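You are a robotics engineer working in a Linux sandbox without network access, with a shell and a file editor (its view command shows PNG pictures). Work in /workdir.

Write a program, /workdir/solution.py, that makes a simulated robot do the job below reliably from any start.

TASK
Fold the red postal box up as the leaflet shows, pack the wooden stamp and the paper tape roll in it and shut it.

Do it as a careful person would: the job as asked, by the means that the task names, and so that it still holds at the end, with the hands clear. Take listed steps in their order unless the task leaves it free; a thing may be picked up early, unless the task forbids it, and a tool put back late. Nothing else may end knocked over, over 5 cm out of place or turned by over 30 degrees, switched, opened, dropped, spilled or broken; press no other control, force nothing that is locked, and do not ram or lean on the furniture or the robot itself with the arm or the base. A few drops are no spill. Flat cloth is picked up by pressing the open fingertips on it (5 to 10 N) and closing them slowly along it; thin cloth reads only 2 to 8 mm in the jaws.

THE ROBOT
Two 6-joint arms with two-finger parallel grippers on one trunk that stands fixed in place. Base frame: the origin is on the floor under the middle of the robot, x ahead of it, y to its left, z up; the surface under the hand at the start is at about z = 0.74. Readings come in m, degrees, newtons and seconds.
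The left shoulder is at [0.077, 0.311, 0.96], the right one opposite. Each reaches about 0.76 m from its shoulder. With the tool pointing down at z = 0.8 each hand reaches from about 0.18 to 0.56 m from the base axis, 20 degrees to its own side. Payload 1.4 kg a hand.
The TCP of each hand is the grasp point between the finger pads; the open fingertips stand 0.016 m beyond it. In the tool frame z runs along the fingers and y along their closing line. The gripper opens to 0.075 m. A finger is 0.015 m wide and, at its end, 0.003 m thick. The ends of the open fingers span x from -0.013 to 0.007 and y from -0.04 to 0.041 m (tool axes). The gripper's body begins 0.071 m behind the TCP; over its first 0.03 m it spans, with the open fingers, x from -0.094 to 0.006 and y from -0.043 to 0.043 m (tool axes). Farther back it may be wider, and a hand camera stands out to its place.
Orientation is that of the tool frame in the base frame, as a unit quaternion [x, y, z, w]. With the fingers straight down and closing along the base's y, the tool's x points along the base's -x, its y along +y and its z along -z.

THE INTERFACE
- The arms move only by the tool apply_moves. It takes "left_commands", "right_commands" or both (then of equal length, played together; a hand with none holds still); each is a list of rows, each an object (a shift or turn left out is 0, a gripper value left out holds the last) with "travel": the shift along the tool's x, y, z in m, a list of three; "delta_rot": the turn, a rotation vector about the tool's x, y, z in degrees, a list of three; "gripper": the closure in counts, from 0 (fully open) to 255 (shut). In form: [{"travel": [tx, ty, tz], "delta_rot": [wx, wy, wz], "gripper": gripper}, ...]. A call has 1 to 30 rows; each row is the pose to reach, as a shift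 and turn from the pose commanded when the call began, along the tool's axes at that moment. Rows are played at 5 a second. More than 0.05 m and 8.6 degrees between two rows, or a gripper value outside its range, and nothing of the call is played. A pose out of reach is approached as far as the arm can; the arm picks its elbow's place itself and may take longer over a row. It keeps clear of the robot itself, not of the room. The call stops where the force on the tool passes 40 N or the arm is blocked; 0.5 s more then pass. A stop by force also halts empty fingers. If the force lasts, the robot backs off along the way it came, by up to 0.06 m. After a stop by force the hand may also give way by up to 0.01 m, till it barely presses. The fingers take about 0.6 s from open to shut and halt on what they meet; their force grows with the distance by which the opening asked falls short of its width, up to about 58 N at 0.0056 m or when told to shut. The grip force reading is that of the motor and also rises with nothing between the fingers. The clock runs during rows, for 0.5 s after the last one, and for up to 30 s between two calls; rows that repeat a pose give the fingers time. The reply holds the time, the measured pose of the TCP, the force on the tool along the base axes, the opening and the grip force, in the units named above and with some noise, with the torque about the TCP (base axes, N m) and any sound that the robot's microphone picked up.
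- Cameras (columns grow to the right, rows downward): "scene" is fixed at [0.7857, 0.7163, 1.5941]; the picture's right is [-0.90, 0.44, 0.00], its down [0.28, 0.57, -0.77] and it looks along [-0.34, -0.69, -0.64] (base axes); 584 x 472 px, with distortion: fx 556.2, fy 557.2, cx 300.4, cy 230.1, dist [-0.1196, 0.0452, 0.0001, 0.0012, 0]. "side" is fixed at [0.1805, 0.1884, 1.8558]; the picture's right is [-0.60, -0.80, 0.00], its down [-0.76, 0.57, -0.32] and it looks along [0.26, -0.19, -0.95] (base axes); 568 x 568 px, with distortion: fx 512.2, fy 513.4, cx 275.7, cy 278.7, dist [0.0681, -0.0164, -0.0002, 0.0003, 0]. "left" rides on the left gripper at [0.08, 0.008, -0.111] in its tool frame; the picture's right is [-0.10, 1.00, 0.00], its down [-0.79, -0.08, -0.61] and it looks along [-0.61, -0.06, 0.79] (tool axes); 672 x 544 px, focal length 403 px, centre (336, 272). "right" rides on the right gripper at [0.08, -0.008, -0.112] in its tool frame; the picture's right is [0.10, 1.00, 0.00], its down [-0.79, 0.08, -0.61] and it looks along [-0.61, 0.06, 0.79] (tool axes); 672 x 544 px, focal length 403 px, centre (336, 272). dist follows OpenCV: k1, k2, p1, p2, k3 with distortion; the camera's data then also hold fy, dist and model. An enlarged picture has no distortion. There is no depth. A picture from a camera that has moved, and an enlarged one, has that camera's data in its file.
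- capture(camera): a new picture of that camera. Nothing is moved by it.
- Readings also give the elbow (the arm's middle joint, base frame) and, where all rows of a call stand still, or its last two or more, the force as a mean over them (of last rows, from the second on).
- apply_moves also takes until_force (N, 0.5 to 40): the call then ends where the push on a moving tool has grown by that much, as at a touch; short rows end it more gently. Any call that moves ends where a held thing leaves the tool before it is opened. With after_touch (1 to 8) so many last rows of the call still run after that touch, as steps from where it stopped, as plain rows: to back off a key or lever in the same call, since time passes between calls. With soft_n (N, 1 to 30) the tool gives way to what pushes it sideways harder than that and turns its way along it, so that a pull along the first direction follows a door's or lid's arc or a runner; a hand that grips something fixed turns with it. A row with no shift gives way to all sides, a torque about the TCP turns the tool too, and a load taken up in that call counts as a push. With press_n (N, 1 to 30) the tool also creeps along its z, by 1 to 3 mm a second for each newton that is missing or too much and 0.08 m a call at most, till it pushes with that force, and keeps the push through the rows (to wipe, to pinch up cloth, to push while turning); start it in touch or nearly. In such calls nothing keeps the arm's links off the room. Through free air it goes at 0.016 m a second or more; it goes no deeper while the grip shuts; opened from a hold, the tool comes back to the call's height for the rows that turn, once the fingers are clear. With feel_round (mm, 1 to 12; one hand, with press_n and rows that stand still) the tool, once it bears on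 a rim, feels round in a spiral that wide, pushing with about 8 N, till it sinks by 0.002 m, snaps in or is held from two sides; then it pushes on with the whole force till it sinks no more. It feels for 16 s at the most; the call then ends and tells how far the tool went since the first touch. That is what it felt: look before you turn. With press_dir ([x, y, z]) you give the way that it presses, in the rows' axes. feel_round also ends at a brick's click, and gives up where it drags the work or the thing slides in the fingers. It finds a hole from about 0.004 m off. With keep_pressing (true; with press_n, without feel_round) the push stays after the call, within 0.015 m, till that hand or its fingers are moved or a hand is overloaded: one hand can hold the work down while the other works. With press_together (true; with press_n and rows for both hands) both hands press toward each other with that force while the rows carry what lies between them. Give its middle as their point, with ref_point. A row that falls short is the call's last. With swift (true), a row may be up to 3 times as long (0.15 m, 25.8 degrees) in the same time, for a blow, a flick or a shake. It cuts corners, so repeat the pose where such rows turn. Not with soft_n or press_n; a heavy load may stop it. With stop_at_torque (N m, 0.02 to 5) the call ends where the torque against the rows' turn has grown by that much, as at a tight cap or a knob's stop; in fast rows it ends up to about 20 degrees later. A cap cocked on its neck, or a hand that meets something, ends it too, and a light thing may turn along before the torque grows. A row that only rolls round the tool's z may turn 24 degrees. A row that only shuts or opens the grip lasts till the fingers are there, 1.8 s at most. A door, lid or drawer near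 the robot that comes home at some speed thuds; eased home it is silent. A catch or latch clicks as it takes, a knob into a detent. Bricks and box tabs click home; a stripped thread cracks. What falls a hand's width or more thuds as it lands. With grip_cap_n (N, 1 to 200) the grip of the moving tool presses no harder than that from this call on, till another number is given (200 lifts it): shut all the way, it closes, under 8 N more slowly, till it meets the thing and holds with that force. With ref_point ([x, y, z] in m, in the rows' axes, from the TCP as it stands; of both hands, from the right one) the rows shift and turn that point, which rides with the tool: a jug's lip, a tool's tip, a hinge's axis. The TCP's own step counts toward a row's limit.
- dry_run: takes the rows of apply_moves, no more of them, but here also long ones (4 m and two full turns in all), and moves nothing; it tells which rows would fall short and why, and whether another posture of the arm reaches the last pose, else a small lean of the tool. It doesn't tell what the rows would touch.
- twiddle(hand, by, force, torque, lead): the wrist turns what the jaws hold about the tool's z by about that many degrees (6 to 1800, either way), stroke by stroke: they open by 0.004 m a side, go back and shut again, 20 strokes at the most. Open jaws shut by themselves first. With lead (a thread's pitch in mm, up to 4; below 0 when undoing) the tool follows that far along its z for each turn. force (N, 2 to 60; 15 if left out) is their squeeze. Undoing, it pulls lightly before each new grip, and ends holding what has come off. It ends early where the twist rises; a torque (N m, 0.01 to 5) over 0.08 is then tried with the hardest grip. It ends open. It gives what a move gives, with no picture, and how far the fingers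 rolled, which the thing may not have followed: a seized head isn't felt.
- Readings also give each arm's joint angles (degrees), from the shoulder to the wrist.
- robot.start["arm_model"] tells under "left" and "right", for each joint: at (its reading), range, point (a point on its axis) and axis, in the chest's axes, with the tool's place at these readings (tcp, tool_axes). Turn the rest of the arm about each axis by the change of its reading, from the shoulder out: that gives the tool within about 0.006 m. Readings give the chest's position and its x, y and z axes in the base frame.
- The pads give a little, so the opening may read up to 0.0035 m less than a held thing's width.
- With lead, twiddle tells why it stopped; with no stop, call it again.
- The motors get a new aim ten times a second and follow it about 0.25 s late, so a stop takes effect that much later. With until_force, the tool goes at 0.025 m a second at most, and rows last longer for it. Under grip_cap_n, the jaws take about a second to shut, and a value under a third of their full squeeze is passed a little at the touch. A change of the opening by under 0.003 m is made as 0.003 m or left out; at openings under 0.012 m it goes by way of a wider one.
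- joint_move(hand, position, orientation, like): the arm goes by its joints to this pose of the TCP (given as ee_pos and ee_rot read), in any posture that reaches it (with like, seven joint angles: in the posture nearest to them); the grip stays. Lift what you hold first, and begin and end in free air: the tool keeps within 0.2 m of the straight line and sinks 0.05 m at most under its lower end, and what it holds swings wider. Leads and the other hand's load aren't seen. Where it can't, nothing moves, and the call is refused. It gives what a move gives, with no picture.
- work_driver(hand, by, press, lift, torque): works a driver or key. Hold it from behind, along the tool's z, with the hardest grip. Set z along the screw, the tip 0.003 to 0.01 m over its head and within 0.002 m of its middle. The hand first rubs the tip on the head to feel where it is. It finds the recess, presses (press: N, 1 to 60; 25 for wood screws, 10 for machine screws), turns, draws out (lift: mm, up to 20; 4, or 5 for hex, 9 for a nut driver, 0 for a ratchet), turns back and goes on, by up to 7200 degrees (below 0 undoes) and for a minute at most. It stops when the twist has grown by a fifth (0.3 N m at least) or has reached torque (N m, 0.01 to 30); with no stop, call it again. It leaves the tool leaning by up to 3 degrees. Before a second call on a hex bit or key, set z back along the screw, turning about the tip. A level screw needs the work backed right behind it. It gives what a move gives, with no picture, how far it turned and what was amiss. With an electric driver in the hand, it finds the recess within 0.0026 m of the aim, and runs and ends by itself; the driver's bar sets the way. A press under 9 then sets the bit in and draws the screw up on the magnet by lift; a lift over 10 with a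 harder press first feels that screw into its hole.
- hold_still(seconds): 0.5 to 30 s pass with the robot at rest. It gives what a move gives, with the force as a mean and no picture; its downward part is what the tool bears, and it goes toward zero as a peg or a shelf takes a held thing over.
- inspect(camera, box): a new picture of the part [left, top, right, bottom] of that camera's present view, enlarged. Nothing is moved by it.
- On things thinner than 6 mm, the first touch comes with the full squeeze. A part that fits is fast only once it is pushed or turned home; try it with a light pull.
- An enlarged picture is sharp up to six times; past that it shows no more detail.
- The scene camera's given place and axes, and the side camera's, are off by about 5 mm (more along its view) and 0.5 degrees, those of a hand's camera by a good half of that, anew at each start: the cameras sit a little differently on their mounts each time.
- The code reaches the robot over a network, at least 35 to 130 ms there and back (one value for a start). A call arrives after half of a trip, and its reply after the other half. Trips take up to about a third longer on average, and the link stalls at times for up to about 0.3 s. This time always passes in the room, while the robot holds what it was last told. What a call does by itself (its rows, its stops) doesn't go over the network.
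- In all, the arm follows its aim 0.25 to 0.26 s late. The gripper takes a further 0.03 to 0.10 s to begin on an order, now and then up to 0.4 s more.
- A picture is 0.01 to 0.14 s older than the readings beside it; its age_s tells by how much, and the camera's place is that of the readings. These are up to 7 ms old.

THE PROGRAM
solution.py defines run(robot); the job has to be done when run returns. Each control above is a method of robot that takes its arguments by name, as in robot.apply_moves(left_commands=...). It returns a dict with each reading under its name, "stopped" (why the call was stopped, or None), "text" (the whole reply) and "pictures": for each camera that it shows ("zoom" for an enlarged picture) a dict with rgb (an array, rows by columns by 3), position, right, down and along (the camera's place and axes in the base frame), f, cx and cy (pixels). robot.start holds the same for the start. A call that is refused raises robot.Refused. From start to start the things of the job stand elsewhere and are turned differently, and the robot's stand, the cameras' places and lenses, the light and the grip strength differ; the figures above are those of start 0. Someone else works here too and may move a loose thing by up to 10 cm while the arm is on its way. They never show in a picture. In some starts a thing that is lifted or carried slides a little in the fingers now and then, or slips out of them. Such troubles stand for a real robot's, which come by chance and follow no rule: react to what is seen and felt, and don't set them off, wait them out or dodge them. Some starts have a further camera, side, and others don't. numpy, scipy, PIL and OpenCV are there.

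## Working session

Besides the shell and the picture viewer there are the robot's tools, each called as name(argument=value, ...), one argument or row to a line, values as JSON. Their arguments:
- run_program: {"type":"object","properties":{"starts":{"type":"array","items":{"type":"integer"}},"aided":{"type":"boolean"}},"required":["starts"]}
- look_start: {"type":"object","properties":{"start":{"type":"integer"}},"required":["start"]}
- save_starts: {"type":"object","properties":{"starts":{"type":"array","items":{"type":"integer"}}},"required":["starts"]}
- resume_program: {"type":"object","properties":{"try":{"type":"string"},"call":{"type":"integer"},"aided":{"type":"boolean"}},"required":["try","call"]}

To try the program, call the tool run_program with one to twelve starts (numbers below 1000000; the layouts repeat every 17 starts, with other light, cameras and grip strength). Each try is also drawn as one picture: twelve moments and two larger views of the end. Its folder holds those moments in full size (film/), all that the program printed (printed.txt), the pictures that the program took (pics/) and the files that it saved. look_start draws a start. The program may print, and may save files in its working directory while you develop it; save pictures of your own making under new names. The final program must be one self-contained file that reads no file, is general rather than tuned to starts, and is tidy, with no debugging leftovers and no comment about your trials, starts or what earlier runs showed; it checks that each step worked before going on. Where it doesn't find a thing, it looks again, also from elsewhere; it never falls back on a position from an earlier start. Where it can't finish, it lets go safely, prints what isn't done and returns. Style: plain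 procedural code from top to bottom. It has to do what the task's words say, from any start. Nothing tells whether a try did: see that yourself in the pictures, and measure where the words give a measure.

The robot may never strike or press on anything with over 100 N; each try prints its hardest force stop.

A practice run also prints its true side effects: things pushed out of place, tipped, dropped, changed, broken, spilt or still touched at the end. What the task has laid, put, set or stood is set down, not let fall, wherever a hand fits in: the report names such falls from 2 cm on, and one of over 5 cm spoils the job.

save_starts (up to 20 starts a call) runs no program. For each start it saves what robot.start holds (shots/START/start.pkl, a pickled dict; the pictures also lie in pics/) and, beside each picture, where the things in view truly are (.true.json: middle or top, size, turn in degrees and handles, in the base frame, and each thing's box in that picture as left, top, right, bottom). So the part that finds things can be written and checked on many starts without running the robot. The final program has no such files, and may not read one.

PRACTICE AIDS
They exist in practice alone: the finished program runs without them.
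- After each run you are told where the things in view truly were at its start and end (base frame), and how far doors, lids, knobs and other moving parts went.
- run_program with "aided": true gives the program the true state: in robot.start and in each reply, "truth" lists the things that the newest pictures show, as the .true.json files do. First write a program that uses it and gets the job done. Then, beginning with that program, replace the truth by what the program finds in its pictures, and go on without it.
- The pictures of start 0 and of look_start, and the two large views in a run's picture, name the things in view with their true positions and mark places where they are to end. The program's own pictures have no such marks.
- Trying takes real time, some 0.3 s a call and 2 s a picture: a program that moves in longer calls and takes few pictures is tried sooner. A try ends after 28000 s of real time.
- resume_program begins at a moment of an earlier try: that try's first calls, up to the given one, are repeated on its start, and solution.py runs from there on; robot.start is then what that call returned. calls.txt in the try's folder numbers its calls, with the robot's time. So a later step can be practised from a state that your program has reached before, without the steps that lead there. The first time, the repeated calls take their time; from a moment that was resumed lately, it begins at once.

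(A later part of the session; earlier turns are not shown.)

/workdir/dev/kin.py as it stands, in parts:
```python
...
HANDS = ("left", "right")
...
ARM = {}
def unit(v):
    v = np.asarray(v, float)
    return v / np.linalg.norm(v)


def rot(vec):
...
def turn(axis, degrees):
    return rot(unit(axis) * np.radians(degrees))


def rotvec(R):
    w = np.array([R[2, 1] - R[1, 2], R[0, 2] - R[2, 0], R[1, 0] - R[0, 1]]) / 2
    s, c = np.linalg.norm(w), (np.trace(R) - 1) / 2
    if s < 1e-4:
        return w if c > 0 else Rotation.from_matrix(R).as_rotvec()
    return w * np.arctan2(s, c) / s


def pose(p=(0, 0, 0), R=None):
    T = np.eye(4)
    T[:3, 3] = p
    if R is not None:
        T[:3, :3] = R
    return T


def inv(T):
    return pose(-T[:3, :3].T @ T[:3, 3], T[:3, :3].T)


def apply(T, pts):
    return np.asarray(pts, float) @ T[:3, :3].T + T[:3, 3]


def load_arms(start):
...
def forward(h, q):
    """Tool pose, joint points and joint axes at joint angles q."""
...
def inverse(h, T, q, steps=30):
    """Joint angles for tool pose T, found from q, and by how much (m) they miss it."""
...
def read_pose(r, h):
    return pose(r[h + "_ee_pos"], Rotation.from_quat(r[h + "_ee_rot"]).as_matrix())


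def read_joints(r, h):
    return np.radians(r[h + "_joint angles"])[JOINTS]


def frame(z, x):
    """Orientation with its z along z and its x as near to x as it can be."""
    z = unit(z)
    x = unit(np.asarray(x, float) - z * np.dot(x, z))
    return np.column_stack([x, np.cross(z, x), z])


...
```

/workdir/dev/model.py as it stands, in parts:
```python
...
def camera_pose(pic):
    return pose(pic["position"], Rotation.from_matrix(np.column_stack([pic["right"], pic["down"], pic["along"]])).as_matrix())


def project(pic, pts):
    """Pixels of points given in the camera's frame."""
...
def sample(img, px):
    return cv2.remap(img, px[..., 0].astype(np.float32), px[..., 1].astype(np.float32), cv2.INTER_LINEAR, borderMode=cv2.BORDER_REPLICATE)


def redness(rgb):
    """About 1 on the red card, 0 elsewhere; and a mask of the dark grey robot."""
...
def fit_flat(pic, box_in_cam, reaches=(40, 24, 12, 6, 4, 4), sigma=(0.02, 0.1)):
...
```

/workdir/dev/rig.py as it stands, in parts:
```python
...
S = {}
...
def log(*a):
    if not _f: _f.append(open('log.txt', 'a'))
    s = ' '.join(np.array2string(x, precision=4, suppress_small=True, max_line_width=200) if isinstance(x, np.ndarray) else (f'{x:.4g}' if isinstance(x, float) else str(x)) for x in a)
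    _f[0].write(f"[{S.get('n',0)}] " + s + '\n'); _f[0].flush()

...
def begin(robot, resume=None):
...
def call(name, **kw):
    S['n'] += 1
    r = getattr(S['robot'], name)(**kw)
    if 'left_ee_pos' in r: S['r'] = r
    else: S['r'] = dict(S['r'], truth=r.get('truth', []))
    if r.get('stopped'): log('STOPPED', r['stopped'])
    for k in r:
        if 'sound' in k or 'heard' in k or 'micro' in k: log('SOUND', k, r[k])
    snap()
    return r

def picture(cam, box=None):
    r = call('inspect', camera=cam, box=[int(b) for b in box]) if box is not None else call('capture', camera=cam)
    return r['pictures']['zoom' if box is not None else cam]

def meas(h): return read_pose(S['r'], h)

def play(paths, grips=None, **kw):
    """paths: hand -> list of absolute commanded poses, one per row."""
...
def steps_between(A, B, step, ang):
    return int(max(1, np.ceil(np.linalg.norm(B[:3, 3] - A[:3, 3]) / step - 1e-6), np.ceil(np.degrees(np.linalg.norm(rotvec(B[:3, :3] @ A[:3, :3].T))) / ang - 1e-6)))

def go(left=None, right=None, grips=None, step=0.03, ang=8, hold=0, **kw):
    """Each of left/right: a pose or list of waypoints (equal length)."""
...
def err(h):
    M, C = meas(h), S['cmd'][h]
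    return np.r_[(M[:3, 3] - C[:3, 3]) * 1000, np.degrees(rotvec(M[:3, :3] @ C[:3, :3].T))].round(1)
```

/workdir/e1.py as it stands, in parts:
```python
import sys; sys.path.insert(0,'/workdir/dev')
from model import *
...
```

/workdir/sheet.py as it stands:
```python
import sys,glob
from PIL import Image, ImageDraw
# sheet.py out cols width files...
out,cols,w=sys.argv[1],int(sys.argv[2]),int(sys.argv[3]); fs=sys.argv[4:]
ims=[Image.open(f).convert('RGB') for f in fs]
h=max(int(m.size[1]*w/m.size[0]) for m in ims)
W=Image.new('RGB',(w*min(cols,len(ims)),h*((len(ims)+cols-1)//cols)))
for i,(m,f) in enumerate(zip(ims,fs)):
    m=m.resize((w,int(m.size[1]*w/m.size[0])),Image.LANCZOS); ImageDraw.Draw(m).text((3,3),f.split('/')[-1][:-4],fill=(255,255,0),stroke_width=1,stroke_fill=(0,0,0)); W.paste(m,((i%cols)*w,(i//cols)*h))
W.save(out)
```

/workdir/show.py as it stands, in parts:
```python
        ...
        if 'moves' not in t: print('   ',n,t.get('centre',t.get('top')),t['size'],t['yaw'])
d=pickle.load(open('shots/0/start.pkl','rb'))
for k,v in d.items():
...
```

View /workdir/pics/a.png

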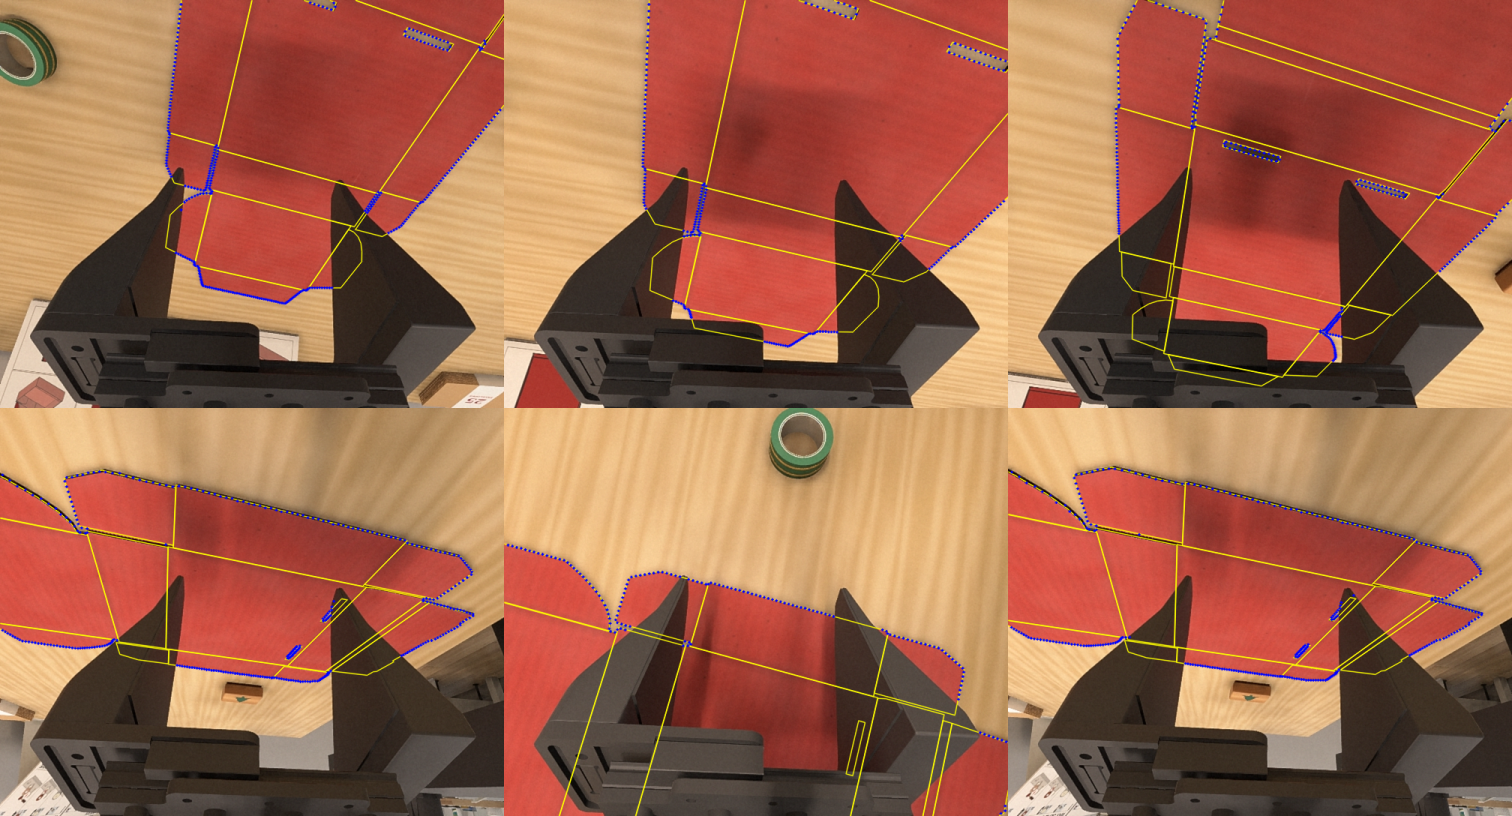

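```bash
cd /workdir; cat > e2.py <<'E'
import sys; sys.path.insert(0,'/workdir/dev')
from model import *
import pickle,time
from scipy.optimize import least_squares
D=pickle.load(open('runs/005_start0/D.pkl','rb'))
load_arms(pickle.load(open('shots/0/start.pkl','rb')))
B=pose([0.389,-0.012,0.74],turn([0,0,1],-7.3))
def P6(x): return pose(x[:3],rot(x[3:6]))
for h in HANDS:
    obs=[]
    for d in D:
        if d['h']!=h: continue
        pic=d['pic']; C=camera_pose(pic); M=read_pose(d['r'],h)
        T,n,res,pts=fit_flat(pic,inv(C)@B)
        q=read_joints(d['r'],h); F=forward(h,q)[0]
        X=inv(M)@C
        obs.append((q,B@inv(T)@inv(X),X,M))
        #print(((F[:3,3]-M[:3,3])*1000).round(2),np.degrees(rotvec(F[:3,:3]@M[:3,:3].T)).round(2),(X[:3,3]*1000).round(1))
    def grav(q):
        F,p,a=forward(h,q)
        ms=[(1.5,(p[1]+p[2])/2,1),(1.0,(p[2]+p[3])/2,2),(0.45,p[4],3),(0.4,p[5],4),(0.6,p[5]+0.05*F[:3,2],5)]
        return np.array([sum(m*9.81*np.cross(c-p[j],[0,0,-1])@a[j] for m,c,k in ms if k>=j) for j in range(6)])
    for name,use in (('off',[1,0,0,0]),('off+cam',[1,1,0,0]),('off+cam+base',[1,1,1,0]),('off+cam+sag',[1,1,0,1]),('all',[1,1,1,1])):
        sig=np.r_[[0.05]*6,np.r_[[0.003]*3,[0.006]*3] if use[1] else [1e-6]*6,np.r_[[0.005]*3,[0.02]*3] if use[2] else [1e-6]*6,[0.01]*6 if use[3] else [1e-6]*6]
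        def res(x,full=False):
            y=x*sig; out=[]
            for q,Mt,X,M in obs:
                Bs=pose(ARM[h]['point'][0])
                F=Bs@P6(y[12:18])@inv(Bs)@forward(h,q+y[:6]+y[18:24]*grav(q))[0]@X@P6(y[6:12])@inv(X)
                out.append(np.r_[(F[:3,3]-Mt[:3,3])*1000/0.5,np.degrees(rotvec(F[:3,:3]@Mt[:3,:3].T))/0.15])
            return np.array(out)*np.repeat([0.5,0.15],3) if full else np.r_[np.ravel(out),x]
        s=least_squares(res,np.zeros(24)); y=s.x*sig; r=res(s.x,True)
        print(h,name,'rms',r.std(0).round(2),'max',np.abs(r).max(0).round(2)); print('    off',np.degrees(y[:6]).round(2),'cam',(y[6:9]*1000).round(1),np.degrees(y[9:12]).round(2),'base',(y[12:15]*1000).round(1),np.degrees(y[15:18]).round(2),'sag',np.degrees(y[18:]).round(2))
E
python3 e2.py
```

```text
left off rms [1.62 1.39 1.32 0.2  0.29 0.21] max [3.71 2.7  3.14 0.48 0.69 0.46]
    off [-0.98 -0.09 -0.25  1.51 -0.92  0.89] cam [ 0. -0. -0.] [ 0. -0.  0.] base [0. 0. 0.] [-0.  0.  0.] sag [-0.  0.  0.  0.  0.  0.]
left off+cam rms [1.39 0.96 1.06 0.13 0.3  0.22] max [2.94 1.86 2.41 0.33 0.76 0.45]
    off [-0.99  0.55 -0.44  1.16 -1.02  0.88] cam [ 0.   1.1 -3.9] [-0.15  0.07  0.05] base [0. 0. 0.] [-0. -0. -0.] sag [ 0.  0.  0.  0. -0.  0.]
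left off+cam+base rms [1.31 0.57 0.97 0.21 0.23 0.18] max [3.04 1.19 2.57 0.55 0.51 0.46]
    off [-0.39  1.7  -0.29  1.06 -1.32  1.38] cam [-0.2  1.5 -4.3] [-0.15  0.11  0.09] base [ 3.6  3.  -0.9] [-0.48 -1.16  0.06] sag [-0.  0.  0.  0. -0.  0.]
left off+cam+sag rms [0.92 1.02 0.85 0.15 0.2  0.21] max [2.29 2.49 1.49 0.31 0.4  0.5 ]
    off [-1.06 -0.27 -0.89  1.32 -0.89  0.81] cam [-0.4 -0.2 -2.8] [-0.12 -0.06 -0.01] base [ 0.  0. -0.] [0. 0. 0.] sag [ 0.    0.07  0.05  0.9  -0.53  0.  ]
left all rms [1.   0.53 0.72 0.09 0.18 0.15] max [2.4  1.05 1.23 0.17 0.33 0.29]
    off [-0.38 -1.67  0.34  2.29 -1.29  1.41] cam [-0.7  0.1 -2.9] [-0.2  -0.05 -0.01] base [ 6.2  2.1 -8.7] [-0.38 -1.16  0.06] sag [ 0.    0.19 -0.13  0.93  0.63  0.  ]
right off rms [3.56 2.44 1.41 0.25 0.2  0.24] max [6.92 4.11 2.72 0.85 0.75 0.79]
    off [ 1.34  1.2  -0.89  0.38  4.63 -1.54] cam [-0. -0. -0.] [-0. -0.  0.] base [-0. -0. -0.] [-0.  0. -0.] sag [-0.  0.  0.  0. -0.  0.]
right off+cam rms [1.34 0.94 0.95 0.25 0.19 0.27] max [2.51 2.19 2.28 0.61 0.35 0.82]
    off [ 1.8   0.83 -1.46  1.2   4.53 -1.1 ] cam [-4.5 -5.2  3.1] [-0.13 -0.15  0.07] base [ 0.  0. -0.] [-0.  0.  0.] sag [-0.  0.  0.  0. -0.  0.]
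right off+cam+base rms [1.24 0.72 0.76 0.3  0.18 0.17] max [2.46 1.64 1.85 0.88 0.43 0.4 ]
    off [ 1.23  1.39 -1.04  1.25  4.06 -1.43] cam [-4.8 -4.5  1.5] [-0.12 -0.09  0.1 ] base [ 0.9  3.6 -3.5] [ 0.11 -1.15  0.2 ] sag [0. 0. 0. 0. 0. 0.]
right off+cam+sag rms [0.97 0.85 0.8  0.14 0.2  0.24] max [2.18 1.76 1.29 0.34 0.35 0.74]
    off [ 1.72  0.6  -3.57  1.36  4.61 -1.16] cam [-3.7 -6.   4.4] [-0.15 -0.02  0.12] base [ 0.  0. -0.] [-0.  0. -0.] sag [0.   0.01 0.44 0.56 0.15 0.  ]
right all rms [0.92 0.63 0.6  0.1  0.15 0.13] max [1.86 1.34 0.98 0.29 0.33 0.21]
    off [ 1.14  0.9  -2.17  1.66  4.15 -1.53] cam [-4.2 -5.9  3.3] [-0.15  0.05  0.17] base [ 1.6  4.6 -5.1] [ 0.49 -1.73  0.18] sag [-0.    0.07  0.22  0.83  1.13  0.  ]
```

```bash
cd /workdir; cat > solution.py <<'E'
import sys; sys.path.insert(0,'/workdir/dev')
from rig import *
from model import *
def run(robot):
    begin(robot)
    D=[]
    side=robot.start['pictures']['side']
    h='right'
    P=np.array([0.45,-0.05,1.15])
    view=unit(P-side['position'])
    z=unit(np.array([1,0.6,0])-view*np.dot([1,0.6,0],view))
    for x,g in ((-view,0),(-view,255),(np.cross(z,view),255),(np.cross(z,view),0)):
        T=pose(P,frame(z,x))
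        go(right=T,hold=4,grips={'right':g})
        M=meas(h)
        for w,c in ((150,-0.07),(60,-0.015)):
            px=project(side,apply(inv(camera_pose(side)),M[:3,3]+c*M[:3,2]))
            p=picture('side',[px[0]-w,px[1]-w,px[0]+w,px[1]+w])
            D.append(dict(pic=p,M=M))
        picture('right')
        log(err(h),S['r']['right_opening'])
    pickle.dump(D,open('D.pkl','wb'))
E
```

```text
(no output)
```

run_program(
  starts=[13],
)

```text
start 13: the program crashed; ended at 1 s after 2 calls; force stops 0; side effects: none; picture: runs/006_start13/film.png
truly, at the start (base frame, m): red postal box middle [0.439, 0.011, 0.741], turned -97.0 degrees; wooden stamp middle [0.509, 0.242, 0.749], turned 15.0 degrees; red postal box inside top [0.441, 0.011, 0.743], turned -97.0 degrees; paper tape roll middle [0.52, -0.21, 0.749], turned 89.0 degrees
truly, at the end (base frame, m): red postal box middle [0.439, 0.011, 0.741], turned -97.0 degrees; wooden stamp middle [0.509, 0.242, 0.749], turned 15.0 degrees; red postal box inside top [0.441, 0.011, 0.743], turned -97.0 degrees; paper tape roll middle [0.52, -0.21, 0.749], turned 89.0 degrees; red postal box right front ear middle [0.331, -0.082, 0.741], turned to -0.0 degrees (shut 90.0, open 0.0); red postal box right side middle [0.425, -0.094, 0.741], turned to -0.0 degrees (shut 90.0, open 0.0)
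truly, parts that move: red postal box right front ear turns from 90 (shut) to 0 (open) degrees: -0 at the start, -0 to -0 on the way, -0 at the end; red postal box right side turns from 90 (shut) to 0 (open) degrees: -0 at the start, -0 to -0 on the way, -0 at the end
Traceback (most recent call last):
  File "solution.py", line 18, in run
    p=picture('side',[px[0]-w,px[1]-w,px[0]+w,px[1]+w])
  File "/workdir/dev/rig.py", line 61, in picture
    r = call('inspect', camera=cam, box=[int(b) for b in box]) if box is not None else call('capture', camera=cam)
        ~~~~^^^^^^^^^^^^^^^^^^^^^^^^^^^^^^^^^^^^^^^^^^^^^^^^^^
  File "/workdir/dev/rig.py", line 51, in call
    r = getattr(S['robot'], name)(**kw)
Refused: 573 is not a number from 0 to 568
```

```bash
cd /workdir; d=$(ls -d runs/* | tail -1); cat $d/log.txt; ls $d/pics/*.png; python3 sheet.py pics/a.png 4 480 $(ls $d/pics/*zoom.png) $(ls $d/pics/*right.png | tail -4)
```

```text
runs/006_start13/pics/000_left.png
runs/006_start13/pics/000_right.png
runs/006_start13/pics/000_scene.png
runs/006_start13/pics/000_side.pngcat: runs/006_start13/log.txt: No such file or directory
ls: cannot access 'runs/006_start13/pics/*zoom.png': No such file or directory
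```

View /workdir/pics/a.png

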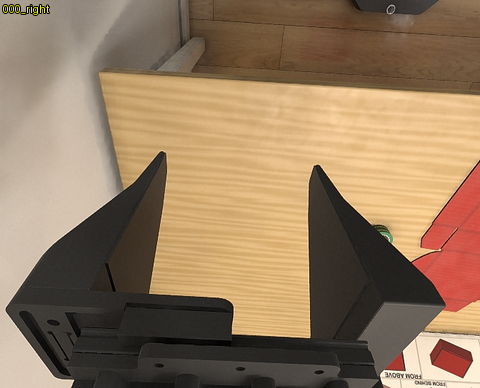

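```bash
cd /workdir; sed -i "s/p=picture('side',\[px\[0\]-w,px\[1\]-w,px\[0\]+w,px\[1\]+w\])/px=np.clip(px,w,567-w); p=picture('side',[px[0]-w,px[1]-w,px[0]+w,px[1]+w])/; s/(150,-0.07),(60,-0.015)/(110,-0.07),(48,-0.025)/" solution.py
```

```text
(no output)
```

run_program(
  starts=[13],
  aided=true,
)

```text
start 13: the program ran to its end; ended at 10 s after 16 calls; force stops 0; side effects: none; picture: runs/007_start13/film.png
truly, at the start (base frame, m): red postal box middle [0.439, 0.011, 0.741], turned -97.0 degrees; wooden stamp middle [0.509, 0.242, 0.749], turned 15.0 degrees; red postal box inside top [0.441, 0.011, 0.743], turned -97.0 degrees; paper tape roll middle [0.52, -0.21, 0.749], turned 89.0 degrees
truly, at the end (base frame, m): red postal box middle [0.439, 0.011, 0.741], turned -97.0 degrees; wooden stamp middle [0.509, 0.242, 0.749], turned 15.0 degrees; red postal box inside top [0.441, 0.011, 0.743], turned -97.0 degrees; paper tape roll middle [0.52, -0.21, 0.749], turned 89.0 degrees; red postal box right front ear middle [0.331, -0.082, 0.741], turned to -0.0 degrees (shut 90.0, open 0.0); red postal box right side middle [0.425, -0.094, 0.741], turned to -0.0 degrees (shut 90.0, open 0.0)
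truly, parts that move: red postal box right front ear turns from 90 (shut) to 0 (open) degrees: -0 at the start, -0 to -0 on the way, -0 at the end; red postal box right side turns from 90 (shut) to 0 (open) degrees: -0 at the start, -0 to -0 on the way, -0 at the end
```

```bash
cd /workdir; d=$(ls -d runs/* | tail -1); cat $d/log.txt; python3 sheet.py pics/a.png 4 480 $(ls $d/pics/*zoom.png) $(ls $d/pics/*right.png | tail -4)
```

```text
[4] [-164.6 -365.3 -144.9  -99.5  -17.2   90.9] 0.075
[8] [-163.9 -364.3 -144.9  -99.3  -17.2   90.7] 0
[12] [-160.8 -365.7 -146.2  -98.8  -17.    90.5] 0
[16] [-162.1 -364.8 -146.4  -98.8  -17.    90.5] 0.075
```

View /workdir/pics/a.png

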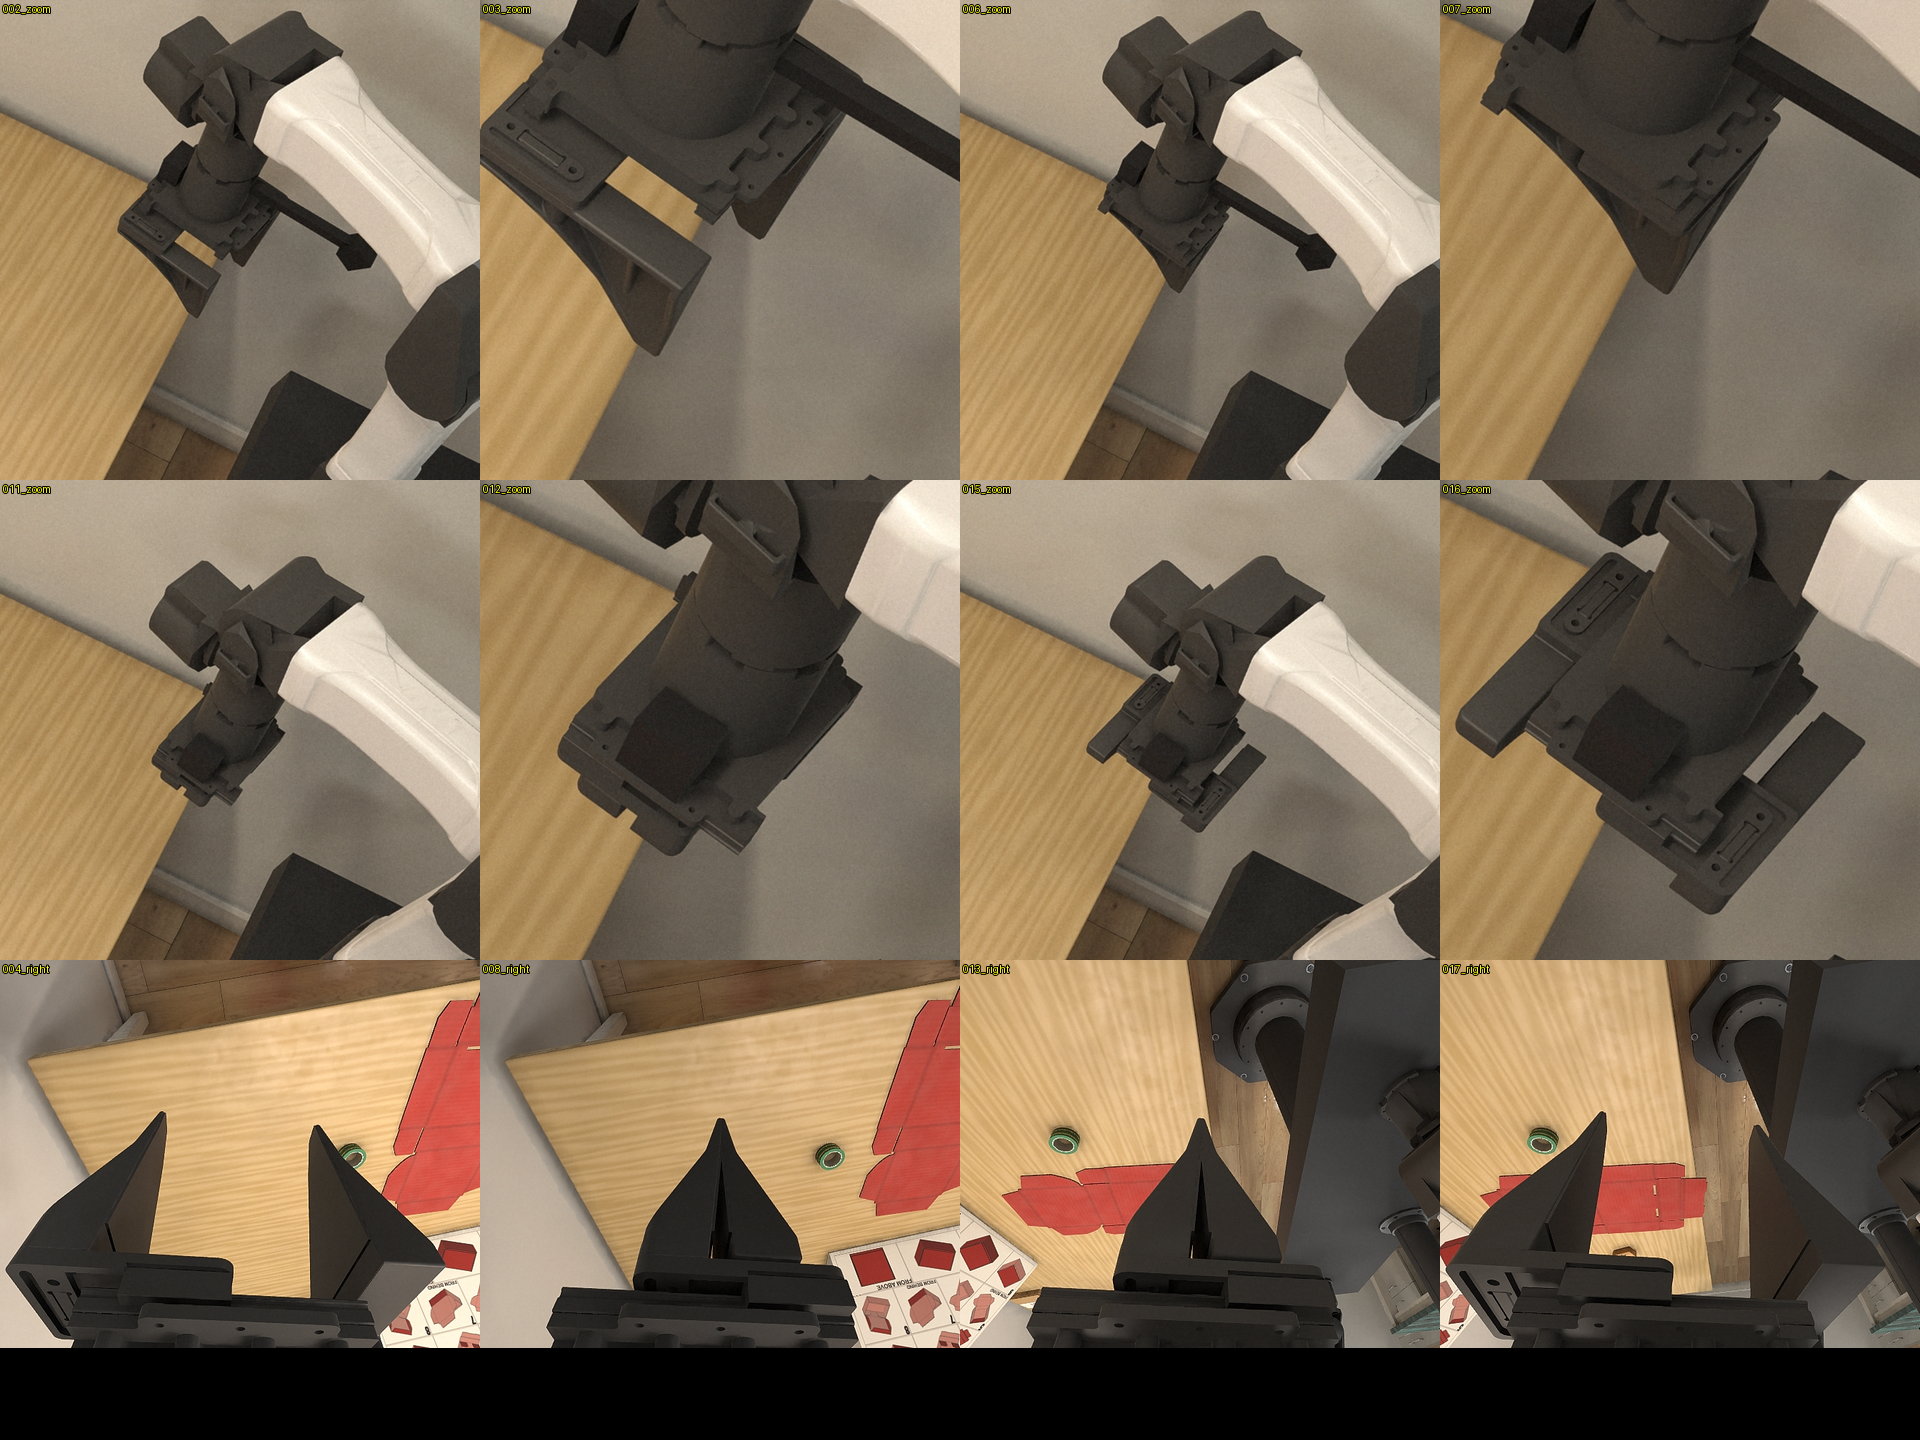

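```bash
cd /workdir; python3 - <<'E'
s=open('dev/rig.py').read()
s=s.replace("""        if 'sound' in k or 'heard' in k or 'micro' in k: log('SOUND', k, r[k])
""","""        if not (k.startswith(('left_', 'right_', 'chest')) or 'joints allow' in k or 'times;' in k or k in ('stopped', 'text', 'clock', 'truth', 'pictures', 'taken')): log('KEY', k, r[k])
""")
s+='''

def jgo(grips=None, hold=0, seeds={}, **tg):
    """Joint-space move to poses."""
    qs = {}
    for h, T in tg.items():
        q0, _ = inverse(h, S['cmd'][h], read_joints(S['r'], h))
        q1, e = (T, 0) if np.ndim(T) == 1 else inverse(h, T, seeds.get(h, np.radians([20, 40, 90, 30, 90, 0])), 60)
        if e > 1e-3: log('UNREACHABLE', h, e, np.degrees(q1))
        qs[h] = q0, q1
    n = 1
    while True:
        paths = {h: [forward(h, a + (b - a) * i / n)[0] for i in range(n + 1)] for h, (a, b) in qs.items()}
        if all(steps_between(A, B, 0.04, 8) == 1 for p in paths.values() for A, B in zip(p, p[1:])): break
        n += 1
    return play({h: p[1:] + [p[-1]] * hold for h, p in paths.items()}, grips)
'''
open('dev/rig.py','w').write(s)
E
cat > solution.py <<'E'
import sys; sys.path.insert(0,'/workdir/dev')
from rig import *
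from model import *
def run(robot):
    begin(robot)
    D=[]
    side=robot.start['pictures']['side']
    h='right'
    P=np.array([0.55,-0.15,1.15])
    view=unit(P-side['position'])
    z=unit(np.array([1,0.3,0])-view*np.dot([1,0.3,0],view))
    for x,g in ((view,0),(view,255),(np.cross(z,view),255),(np.cross(z,view),0)):
        T=pose(P,frame(z,x))
        jgo(right=T,hold=4,grips={'right':g})
        M=meas(h)
        for w,c in ((80,-0.09),(40,-0.03)):
            px=project(side,apply(inv(camera_pose(side)),M[:3,3]+c*M[:3,2]-0.03*M[:3,0]))
            px=np.clip(px,w,567-w); p=picture('side',[px[0]-w,px[1]-w,px[0]+w,px[1]+w])
            D.append(dict(pic=p,M=M))
        log(err(h),S['r']['right_opening'])
    pickle.dump(D,open('D.pkl','wb'))
E
```

```text
(no output)
```

run_program(
  starts=[13],
  aided=true,
)

```text
start 13: the program ran to its end; ended at 13 s after 12 calls; force stops 0; side effects: none; picture: runs/008_start13/film.png
truly, at the start (base frame, m): red postal box middle [0.439, 0.011, 0.741], turned -97.0 degrees; wooden stamp middle [0.509, 0.242, 0.749], turned 15.0 degrees; red postal box inside top [0.441, 0.011, 0.743], turned -97.0 degrees; paper tape roll middle [0.52, -0.21, 0.749], turned 89.0 degrees
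truly, at the end (base frame, m): red postal box middle [0.439, 0.011, 0.741], turned -97.0 degrees; wooden stamp middle [0.509, 0.242, 0.749], turned 15.0 degrees; red postal box inside top [0.441, 0.011, 0.743], turned -97.0 degrees; paper tape roll middle [0.52, -0.21, 0.749], turned 89.0 degrees; red postal box right back ear middle [0.517, -0.106, 0.741], turned to 0.0 degrees (shut 90.0, open 0.0); red postal box right lid wing middle [0.609, -0.107, 0.741], turned to 0.0 degrees (shut 90.0, open 0.0); red postal box right side middle [0.425, -0.094, 0.741], turned to -0.0 degrees (shut 90.0, open 0.0); red postal box back wall middle [0.531, -0.001, 0.741], turned to -0.0 degrees (shut 90.0, open 0.0); red postal box lid middle [0.619, -0.013, 0.741], turned to -0.0 degrees (shut 90.0, open 0.0)
truly, parts that move: red postal box right back ear turns from 90 (shut) to 0 (open) degrees: 0 at the start, 0 to 0 on the way, 0 at the end; red postal box right lid wing turns from 90 (shut) to 0 (open) degrees: 0 at the start, 0 to 0 on the way, 0 at the end; red postal box right side turns from 90 (shut) to 0 (open) degrees: -0 at the start, -0 to -0 on the way, -0 at the end; red postal box lid turns from 90 (shut) to 0 (open) degrees: -0 at the start, -0 to -0 on the way, -0 at the end; red postal box back wall turns from 90 (shut) to 0 (open) degrees: -0 at the start, -0 to -0 on the way, -0 at the end; red postal box lid flap turns from 90 (shut) to 0 (open) degrees: 0 at the start, 0 to 0 on the way, 0 at the end
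```

```bash
cd /workdir; d=$(ls -d runs/* | tail -1); cat $d/log.txt; cat > e3.py <<'E'
import sys; sys.path.insert(0,'/workdir/dev')
from model import *
import pickle
D=pickle.load(open(sys.argv[1],'rb'))
ims=[]
for i in (0,2,4):
  for k,(s,z0,z1,w0,w1) in enumerate(((0.0004,-0.2,0.03,-0.125,0.105),(0.0002,-0.08,0.035,-0.08,0.035))):
    d=D[i+k]; pic=d['pic']; M=d['M']
    if i<4: w0,w1=-(w1-w0)/2,(w1-w0)/2
    zs=np.arange(z0,z1-1e-9,s); ws=np.arange(w0,w1-1e-9,s); ww,zz=np.meshgrid(ws,zs)
    P=np.stack([0*ww-(0.0 if k else 0.04),ww,zz] if i<4 else [ww,0*ww,zz],-1)
    im=sample(pic['rgb'],project(pic,apply(inv(camera_pose(pic))@M,P)))
    im=(255*(im/255.)**0.6).astype('u1')[...,::-1].copy()
    for z in np.arange(-0.2,0.04,0.02 if k==0 else 0.01):
        y=int(round((z-z0)/s)); cv2.line(im,(0,y),(600,y),(0,200,0),1); cv2.putText(im,str(int(round(z*1000))),(2,y-2),0,0.4,(0,0,255),1)
    for z in np.arange(-0.2,0.14,0.02 if k==0 else 0.01):
        y=int(round((z-w0)/s)); cv2.line(im,(y,0),(y,600),(0,200,0),1); cv2.putText(im,str(int(round(z*1000))),(y+2,570),0,0.4,(0,0,255),1)
    ims.append(im[:575,:575])
cv2.imwrite('pics/a.png',np.vstack([np.hstack(ims[0::2]),np.hstack(ims[1::2])]))
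E
python3 e3.py $d/D.pkl
```

```text
[3] [ 2.9 -2.7 -2.1 -0.5  0.9 -0.4] 0.075
[6] [ 2.8 -2.6 -2.  -0.5  0.9 -0.3] 0
[9] [-1.4 -0.3  6.  -0.3 -0.5 -0.2] 0
[12] [-1.  -0.2  4.6 -0.2 -0.4 -0.2] 0.075
```

View /workdir/pics/a.png

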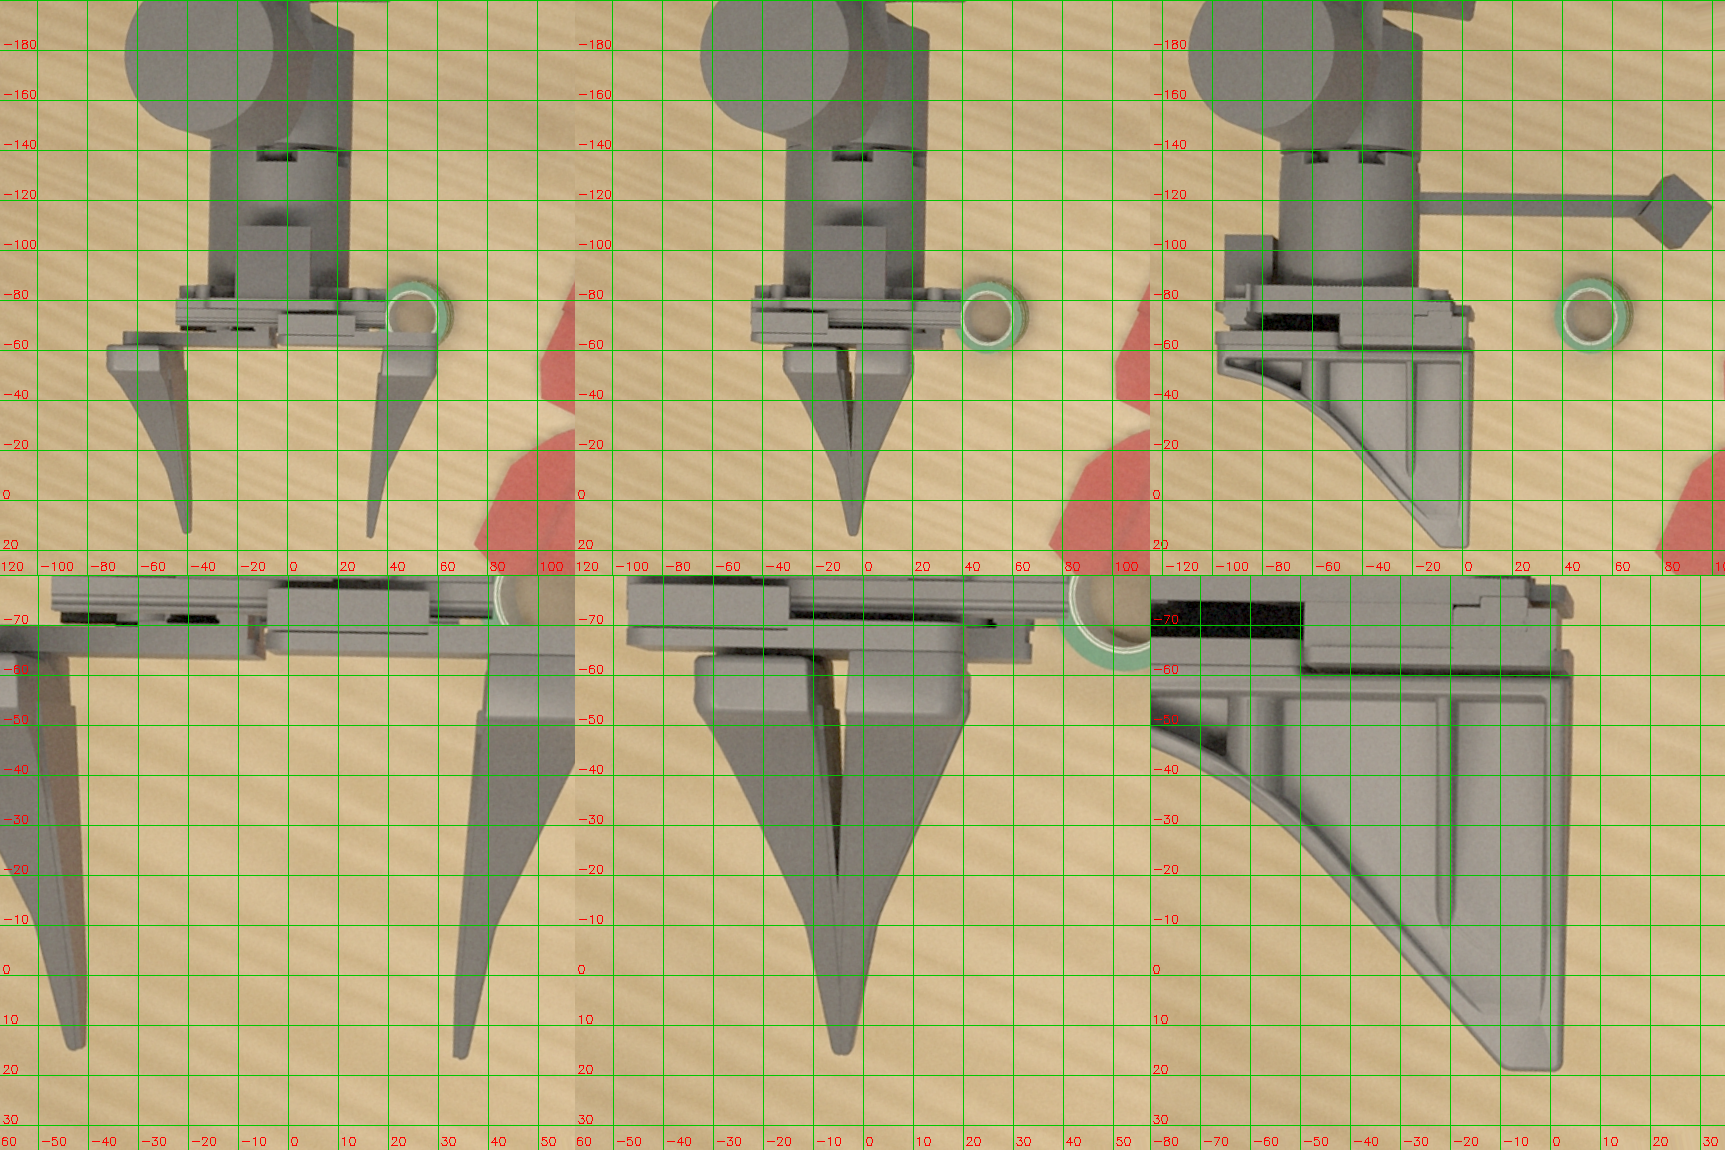

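```bash
cd /workdir
cat > e4.py <<'E'
import sys; sys.path.insert(0,'/workdir/dev')
from model import *
import pickle
def fingertips(rgb):
    v=cv2.GaussianBlur(rgb[...,0].astype(np.float32),(0,0),0.5)
    red,grey=redness(rgb)
    out=[]
    f=rgb.astype(np.float32)
    for x0,x1 in ((190,290),(400,490)):
        sub=v[170:290,x0:x1]
        lo,hi=np.percentile(sub[-25:],8),np.percentile(sub[:20],50)
        m=(sub<lo+0.4*(hi-lo)).astype('u1')
        n,lab,st,_=cv2.connectedComponentsWithStats(m)
        k=1+np.argmax(st[1:,4]); m=lab==k
        top=st[k,1]
        if top<5 or hi-lo<50: return None
        ys,xs=np.nonzero(m[:top+6]); cx=int(round(xs.mean()))
        patch=sub[top-4:top+8,cx-10:cx+11]
        bg=np.median(patch[:2]); fg=np.percentile(patch,5)
        cov=np.clip((bg-patch)/(bg-fg),0,1); cov[cov<0.15]=0
        cum=np.cumsum(cov.sum(1)); 
        y=np.interp(15,cum,np.arange(12)+0.5)
        w=cov*np.clip(y+2-np.arange(12),0,1)[:,None]
        x=(w.sum(0)@np.arange(21))/w.sum()
        out.append([x0+cx-10+x,170+top-4+y])
    return np.array(out)
A={h:[] for h in HANDS}
for s in range(34):
    d=pickle.load(open(f'shots/{s}/start.pkl','rb'))
    for h in HANDS:
        pic=d['pictures'][h]
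        try: t=fingertips(pic['rgb'])
        except Exception as e: t=None
        if t is None: continue
        X=inv(read_pose(d,h))@camera_pose(pic)
        rays=np.c_[(t+0.5-[pic['cx'],pic['cy']])/pic['f'],[1,1]]@X[:3,:3].T
        P=X[:3,3]+rays*((0.0155-X[2,3])/rays[:,2:])
        A[h].append(np.r_[P.mean(0)[:2],P[1]-P[0]]*1000)
for h in HANDS:
    a=np.array(A[h]); print(h,len(a),np.median(a,0).round(2),a.mean(0).round(2),a.std(0).round(2))
D=pickle.load(open('runs/005_start0/D.pkl','rb'))
for d in D[::2]: print(d['h'],fingertips(d['pic']['rgb']).ravel().round(1))
E
python3 e4.py
```

```text
left 34 [4.970e+00 1.400e-01 7.000e-02 7.907e+01 0.000e+00] [ 4.68  0.1   0.29 79.14  0.  ] [1.83 1.67 1.43 2.1  0.  ]
right 32 [ 4.390e+00 -4.000e-02 -1.900e-01  8.028e+01  0.000e+00] [ 4.64  0.6  -0.3  80.39  0.  ] [3.07 2.22 2.88 2.45 0.  ]
right [239.3 225.4 452.3 241.6]
right [239.5 225.2 452.5 241.9]
right [239.4 225.3 452.4 241.7]
right [239.5 225.4 452.6 241.9]
right [239.4 225.4 452.5 241.9]
right [239.3 225.  452.5 241.9]
left [233.7 230.  439.5 211.8]
left [233.8 229.8 439.7 211.5]
left [233.8 229.7 439.8 211.8]
left [233.6 229.9 439.7 211.8]
left [233.7 229.8 439.7 211.8]
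left [233.6 230.  440.1 211.7]
```

```bash
cd /workdir; cat > e5.py <<'E'
import sys; sys.path.insert(0,'/workdir/dev')
from model import *
import pickle
D=pickle.load(open('runs/005_start0/D.pkl','rb'))
load_arms(pickle.load(open('shots/0/start.pkl','rb')))
for d in D[::3]:
    h=d['h']; pic=d['pic']; C=camera_pose(pic); M=read_pose(d['r'],h)
    q=read_joints(d['r'],h); F=forward(h,q)[0]; X=inv(M)@C
    print(h,((F[:3,3]-M[:3,3])*1000).round(2),np.degrees(rotvec(F[:3,:3]@M[:3,:3].T)).round(2),(X[:3,3]*1000).round(1),np.degrees(rotvec(X[:3,:3])).round(2))
for s in (0,5,9):
    load_arms(pickle.load(open(f'shots/{s}/start.pkl','rb')))
    for h in HANDS:
        F,p,a=forward(h,np.radians([0,0,90,0,90,0])); print(s,h,(F[:3,3]*1000).round(1),F[:3,2].round(3),F[:3,0].round(3),(p*1000).round(1)[1:].tolist())
E
python3 e5.py
```

```text
right [-0.28 -0.52  0.28] [ 0.   -0.02  0.01] [  79.6   -8.5 -112.1] [-30.6  -27.71  81.03]
right [-0.57 -0.01  0.06] [ 0.01  0.08 -0.05] [  79.4   -8.1 -112.4] [-30.62 -27.74  81.14]
right [-0.62 -0.04 -0.19] [0.14 0.03 0.06] [  80.2   -8.5 -111.9] [-30.68 -27.77  80.99]
right [-0.4   0.09 -0.13] [ 0.02 -0.03 -0.01] [  79.8   -8.2 -112. ] [-30.61 -27.78  81.09]
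left [-0.08 -0.12  0.38] [-0.01  0.05  0.05] [  79.3    8.1 -112.4] [-28.39 -31.34  91.7 ]
left [-0.11  0.14  0.47] [ 0.05 -0.06 -0.01] [  80.     8.5 -112.2] [-28.45 -31.14  91.81]
left [ 0.21 -0.38  0.53] [-0.04 -0.05  0.  ] [  80.2    8.7 -112.2] [-28.52 -31.36  91.72]
left [-0.27 -0.35  0.05] [ 0.04  0.03 -0.07] [  79.4    8.1 -112. ] [-28.41 -31.36  91.72]
0 left [ 565.1  299.8 1240.1] [ 1. -0.  0.] [ 0. -0. -1.] [[79.8, 299.8, 960.1], [79.8, 299.8, 1224.1], [324.9, 299.8, 1284.1], [398.8, 299.8, 1323.5], [434.2, 299.9, 1284.0]]
0 right [ 565.1 -300.2 1240. ] [ 1. -0. -0.] [-0.  0. -1.] [[79.8, -300.1, 960.1], [79.8, -300.1, 1224.2], [324.9, -300.1, 1284.1], [398.9, -300.2, 1323.5], [434.2, -300.2, 1284.0]]
5 left [ 565.3  299.9 1239.9] [ 1. -0.  0.] [ 0. -0. -1.] [[80.0, 300.0, 959.9], [79.9, 300.0, 1223.9], [325.0, 299.9, 1283.9], [398.9, 300.0, 1323.5], [434.3, 300.0, 1283.8]]
5 right [ 565.3 -300.  1240. ] [ 1. -0. -0.] [-0. -0. -1.] [[80.0, -300.0, 959.9], [80.0, -300.0, 1223.9], [325.0, -300.0, 1283.9], [399.0, -299.9, 1323.4], [434.3, -299.9, 1284.0]]
9 left [ 565.3  300.1 1239.8] [ 1.  0. -0.] [-0.  0. -1.] [[79.9, 300.0, 959.9], [79.9, 300.0, 1223.9], [325.0, 300.0, 1283.9], [399.0, 300.0, 1323.3], [434.3, 300.1, 1283.8]]
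9 right [ 565.2 -299.9 1239.9] [ 1. -0. -0.] [-0. -0. -1.] [[79.9, -299.9, 959.9], [79.9, -300.0, 1223.9], [324.9, -300.0, 1283.9], [398.9, -300.0, 1323.3], [434.2, -300.0, 1283.9]]
```

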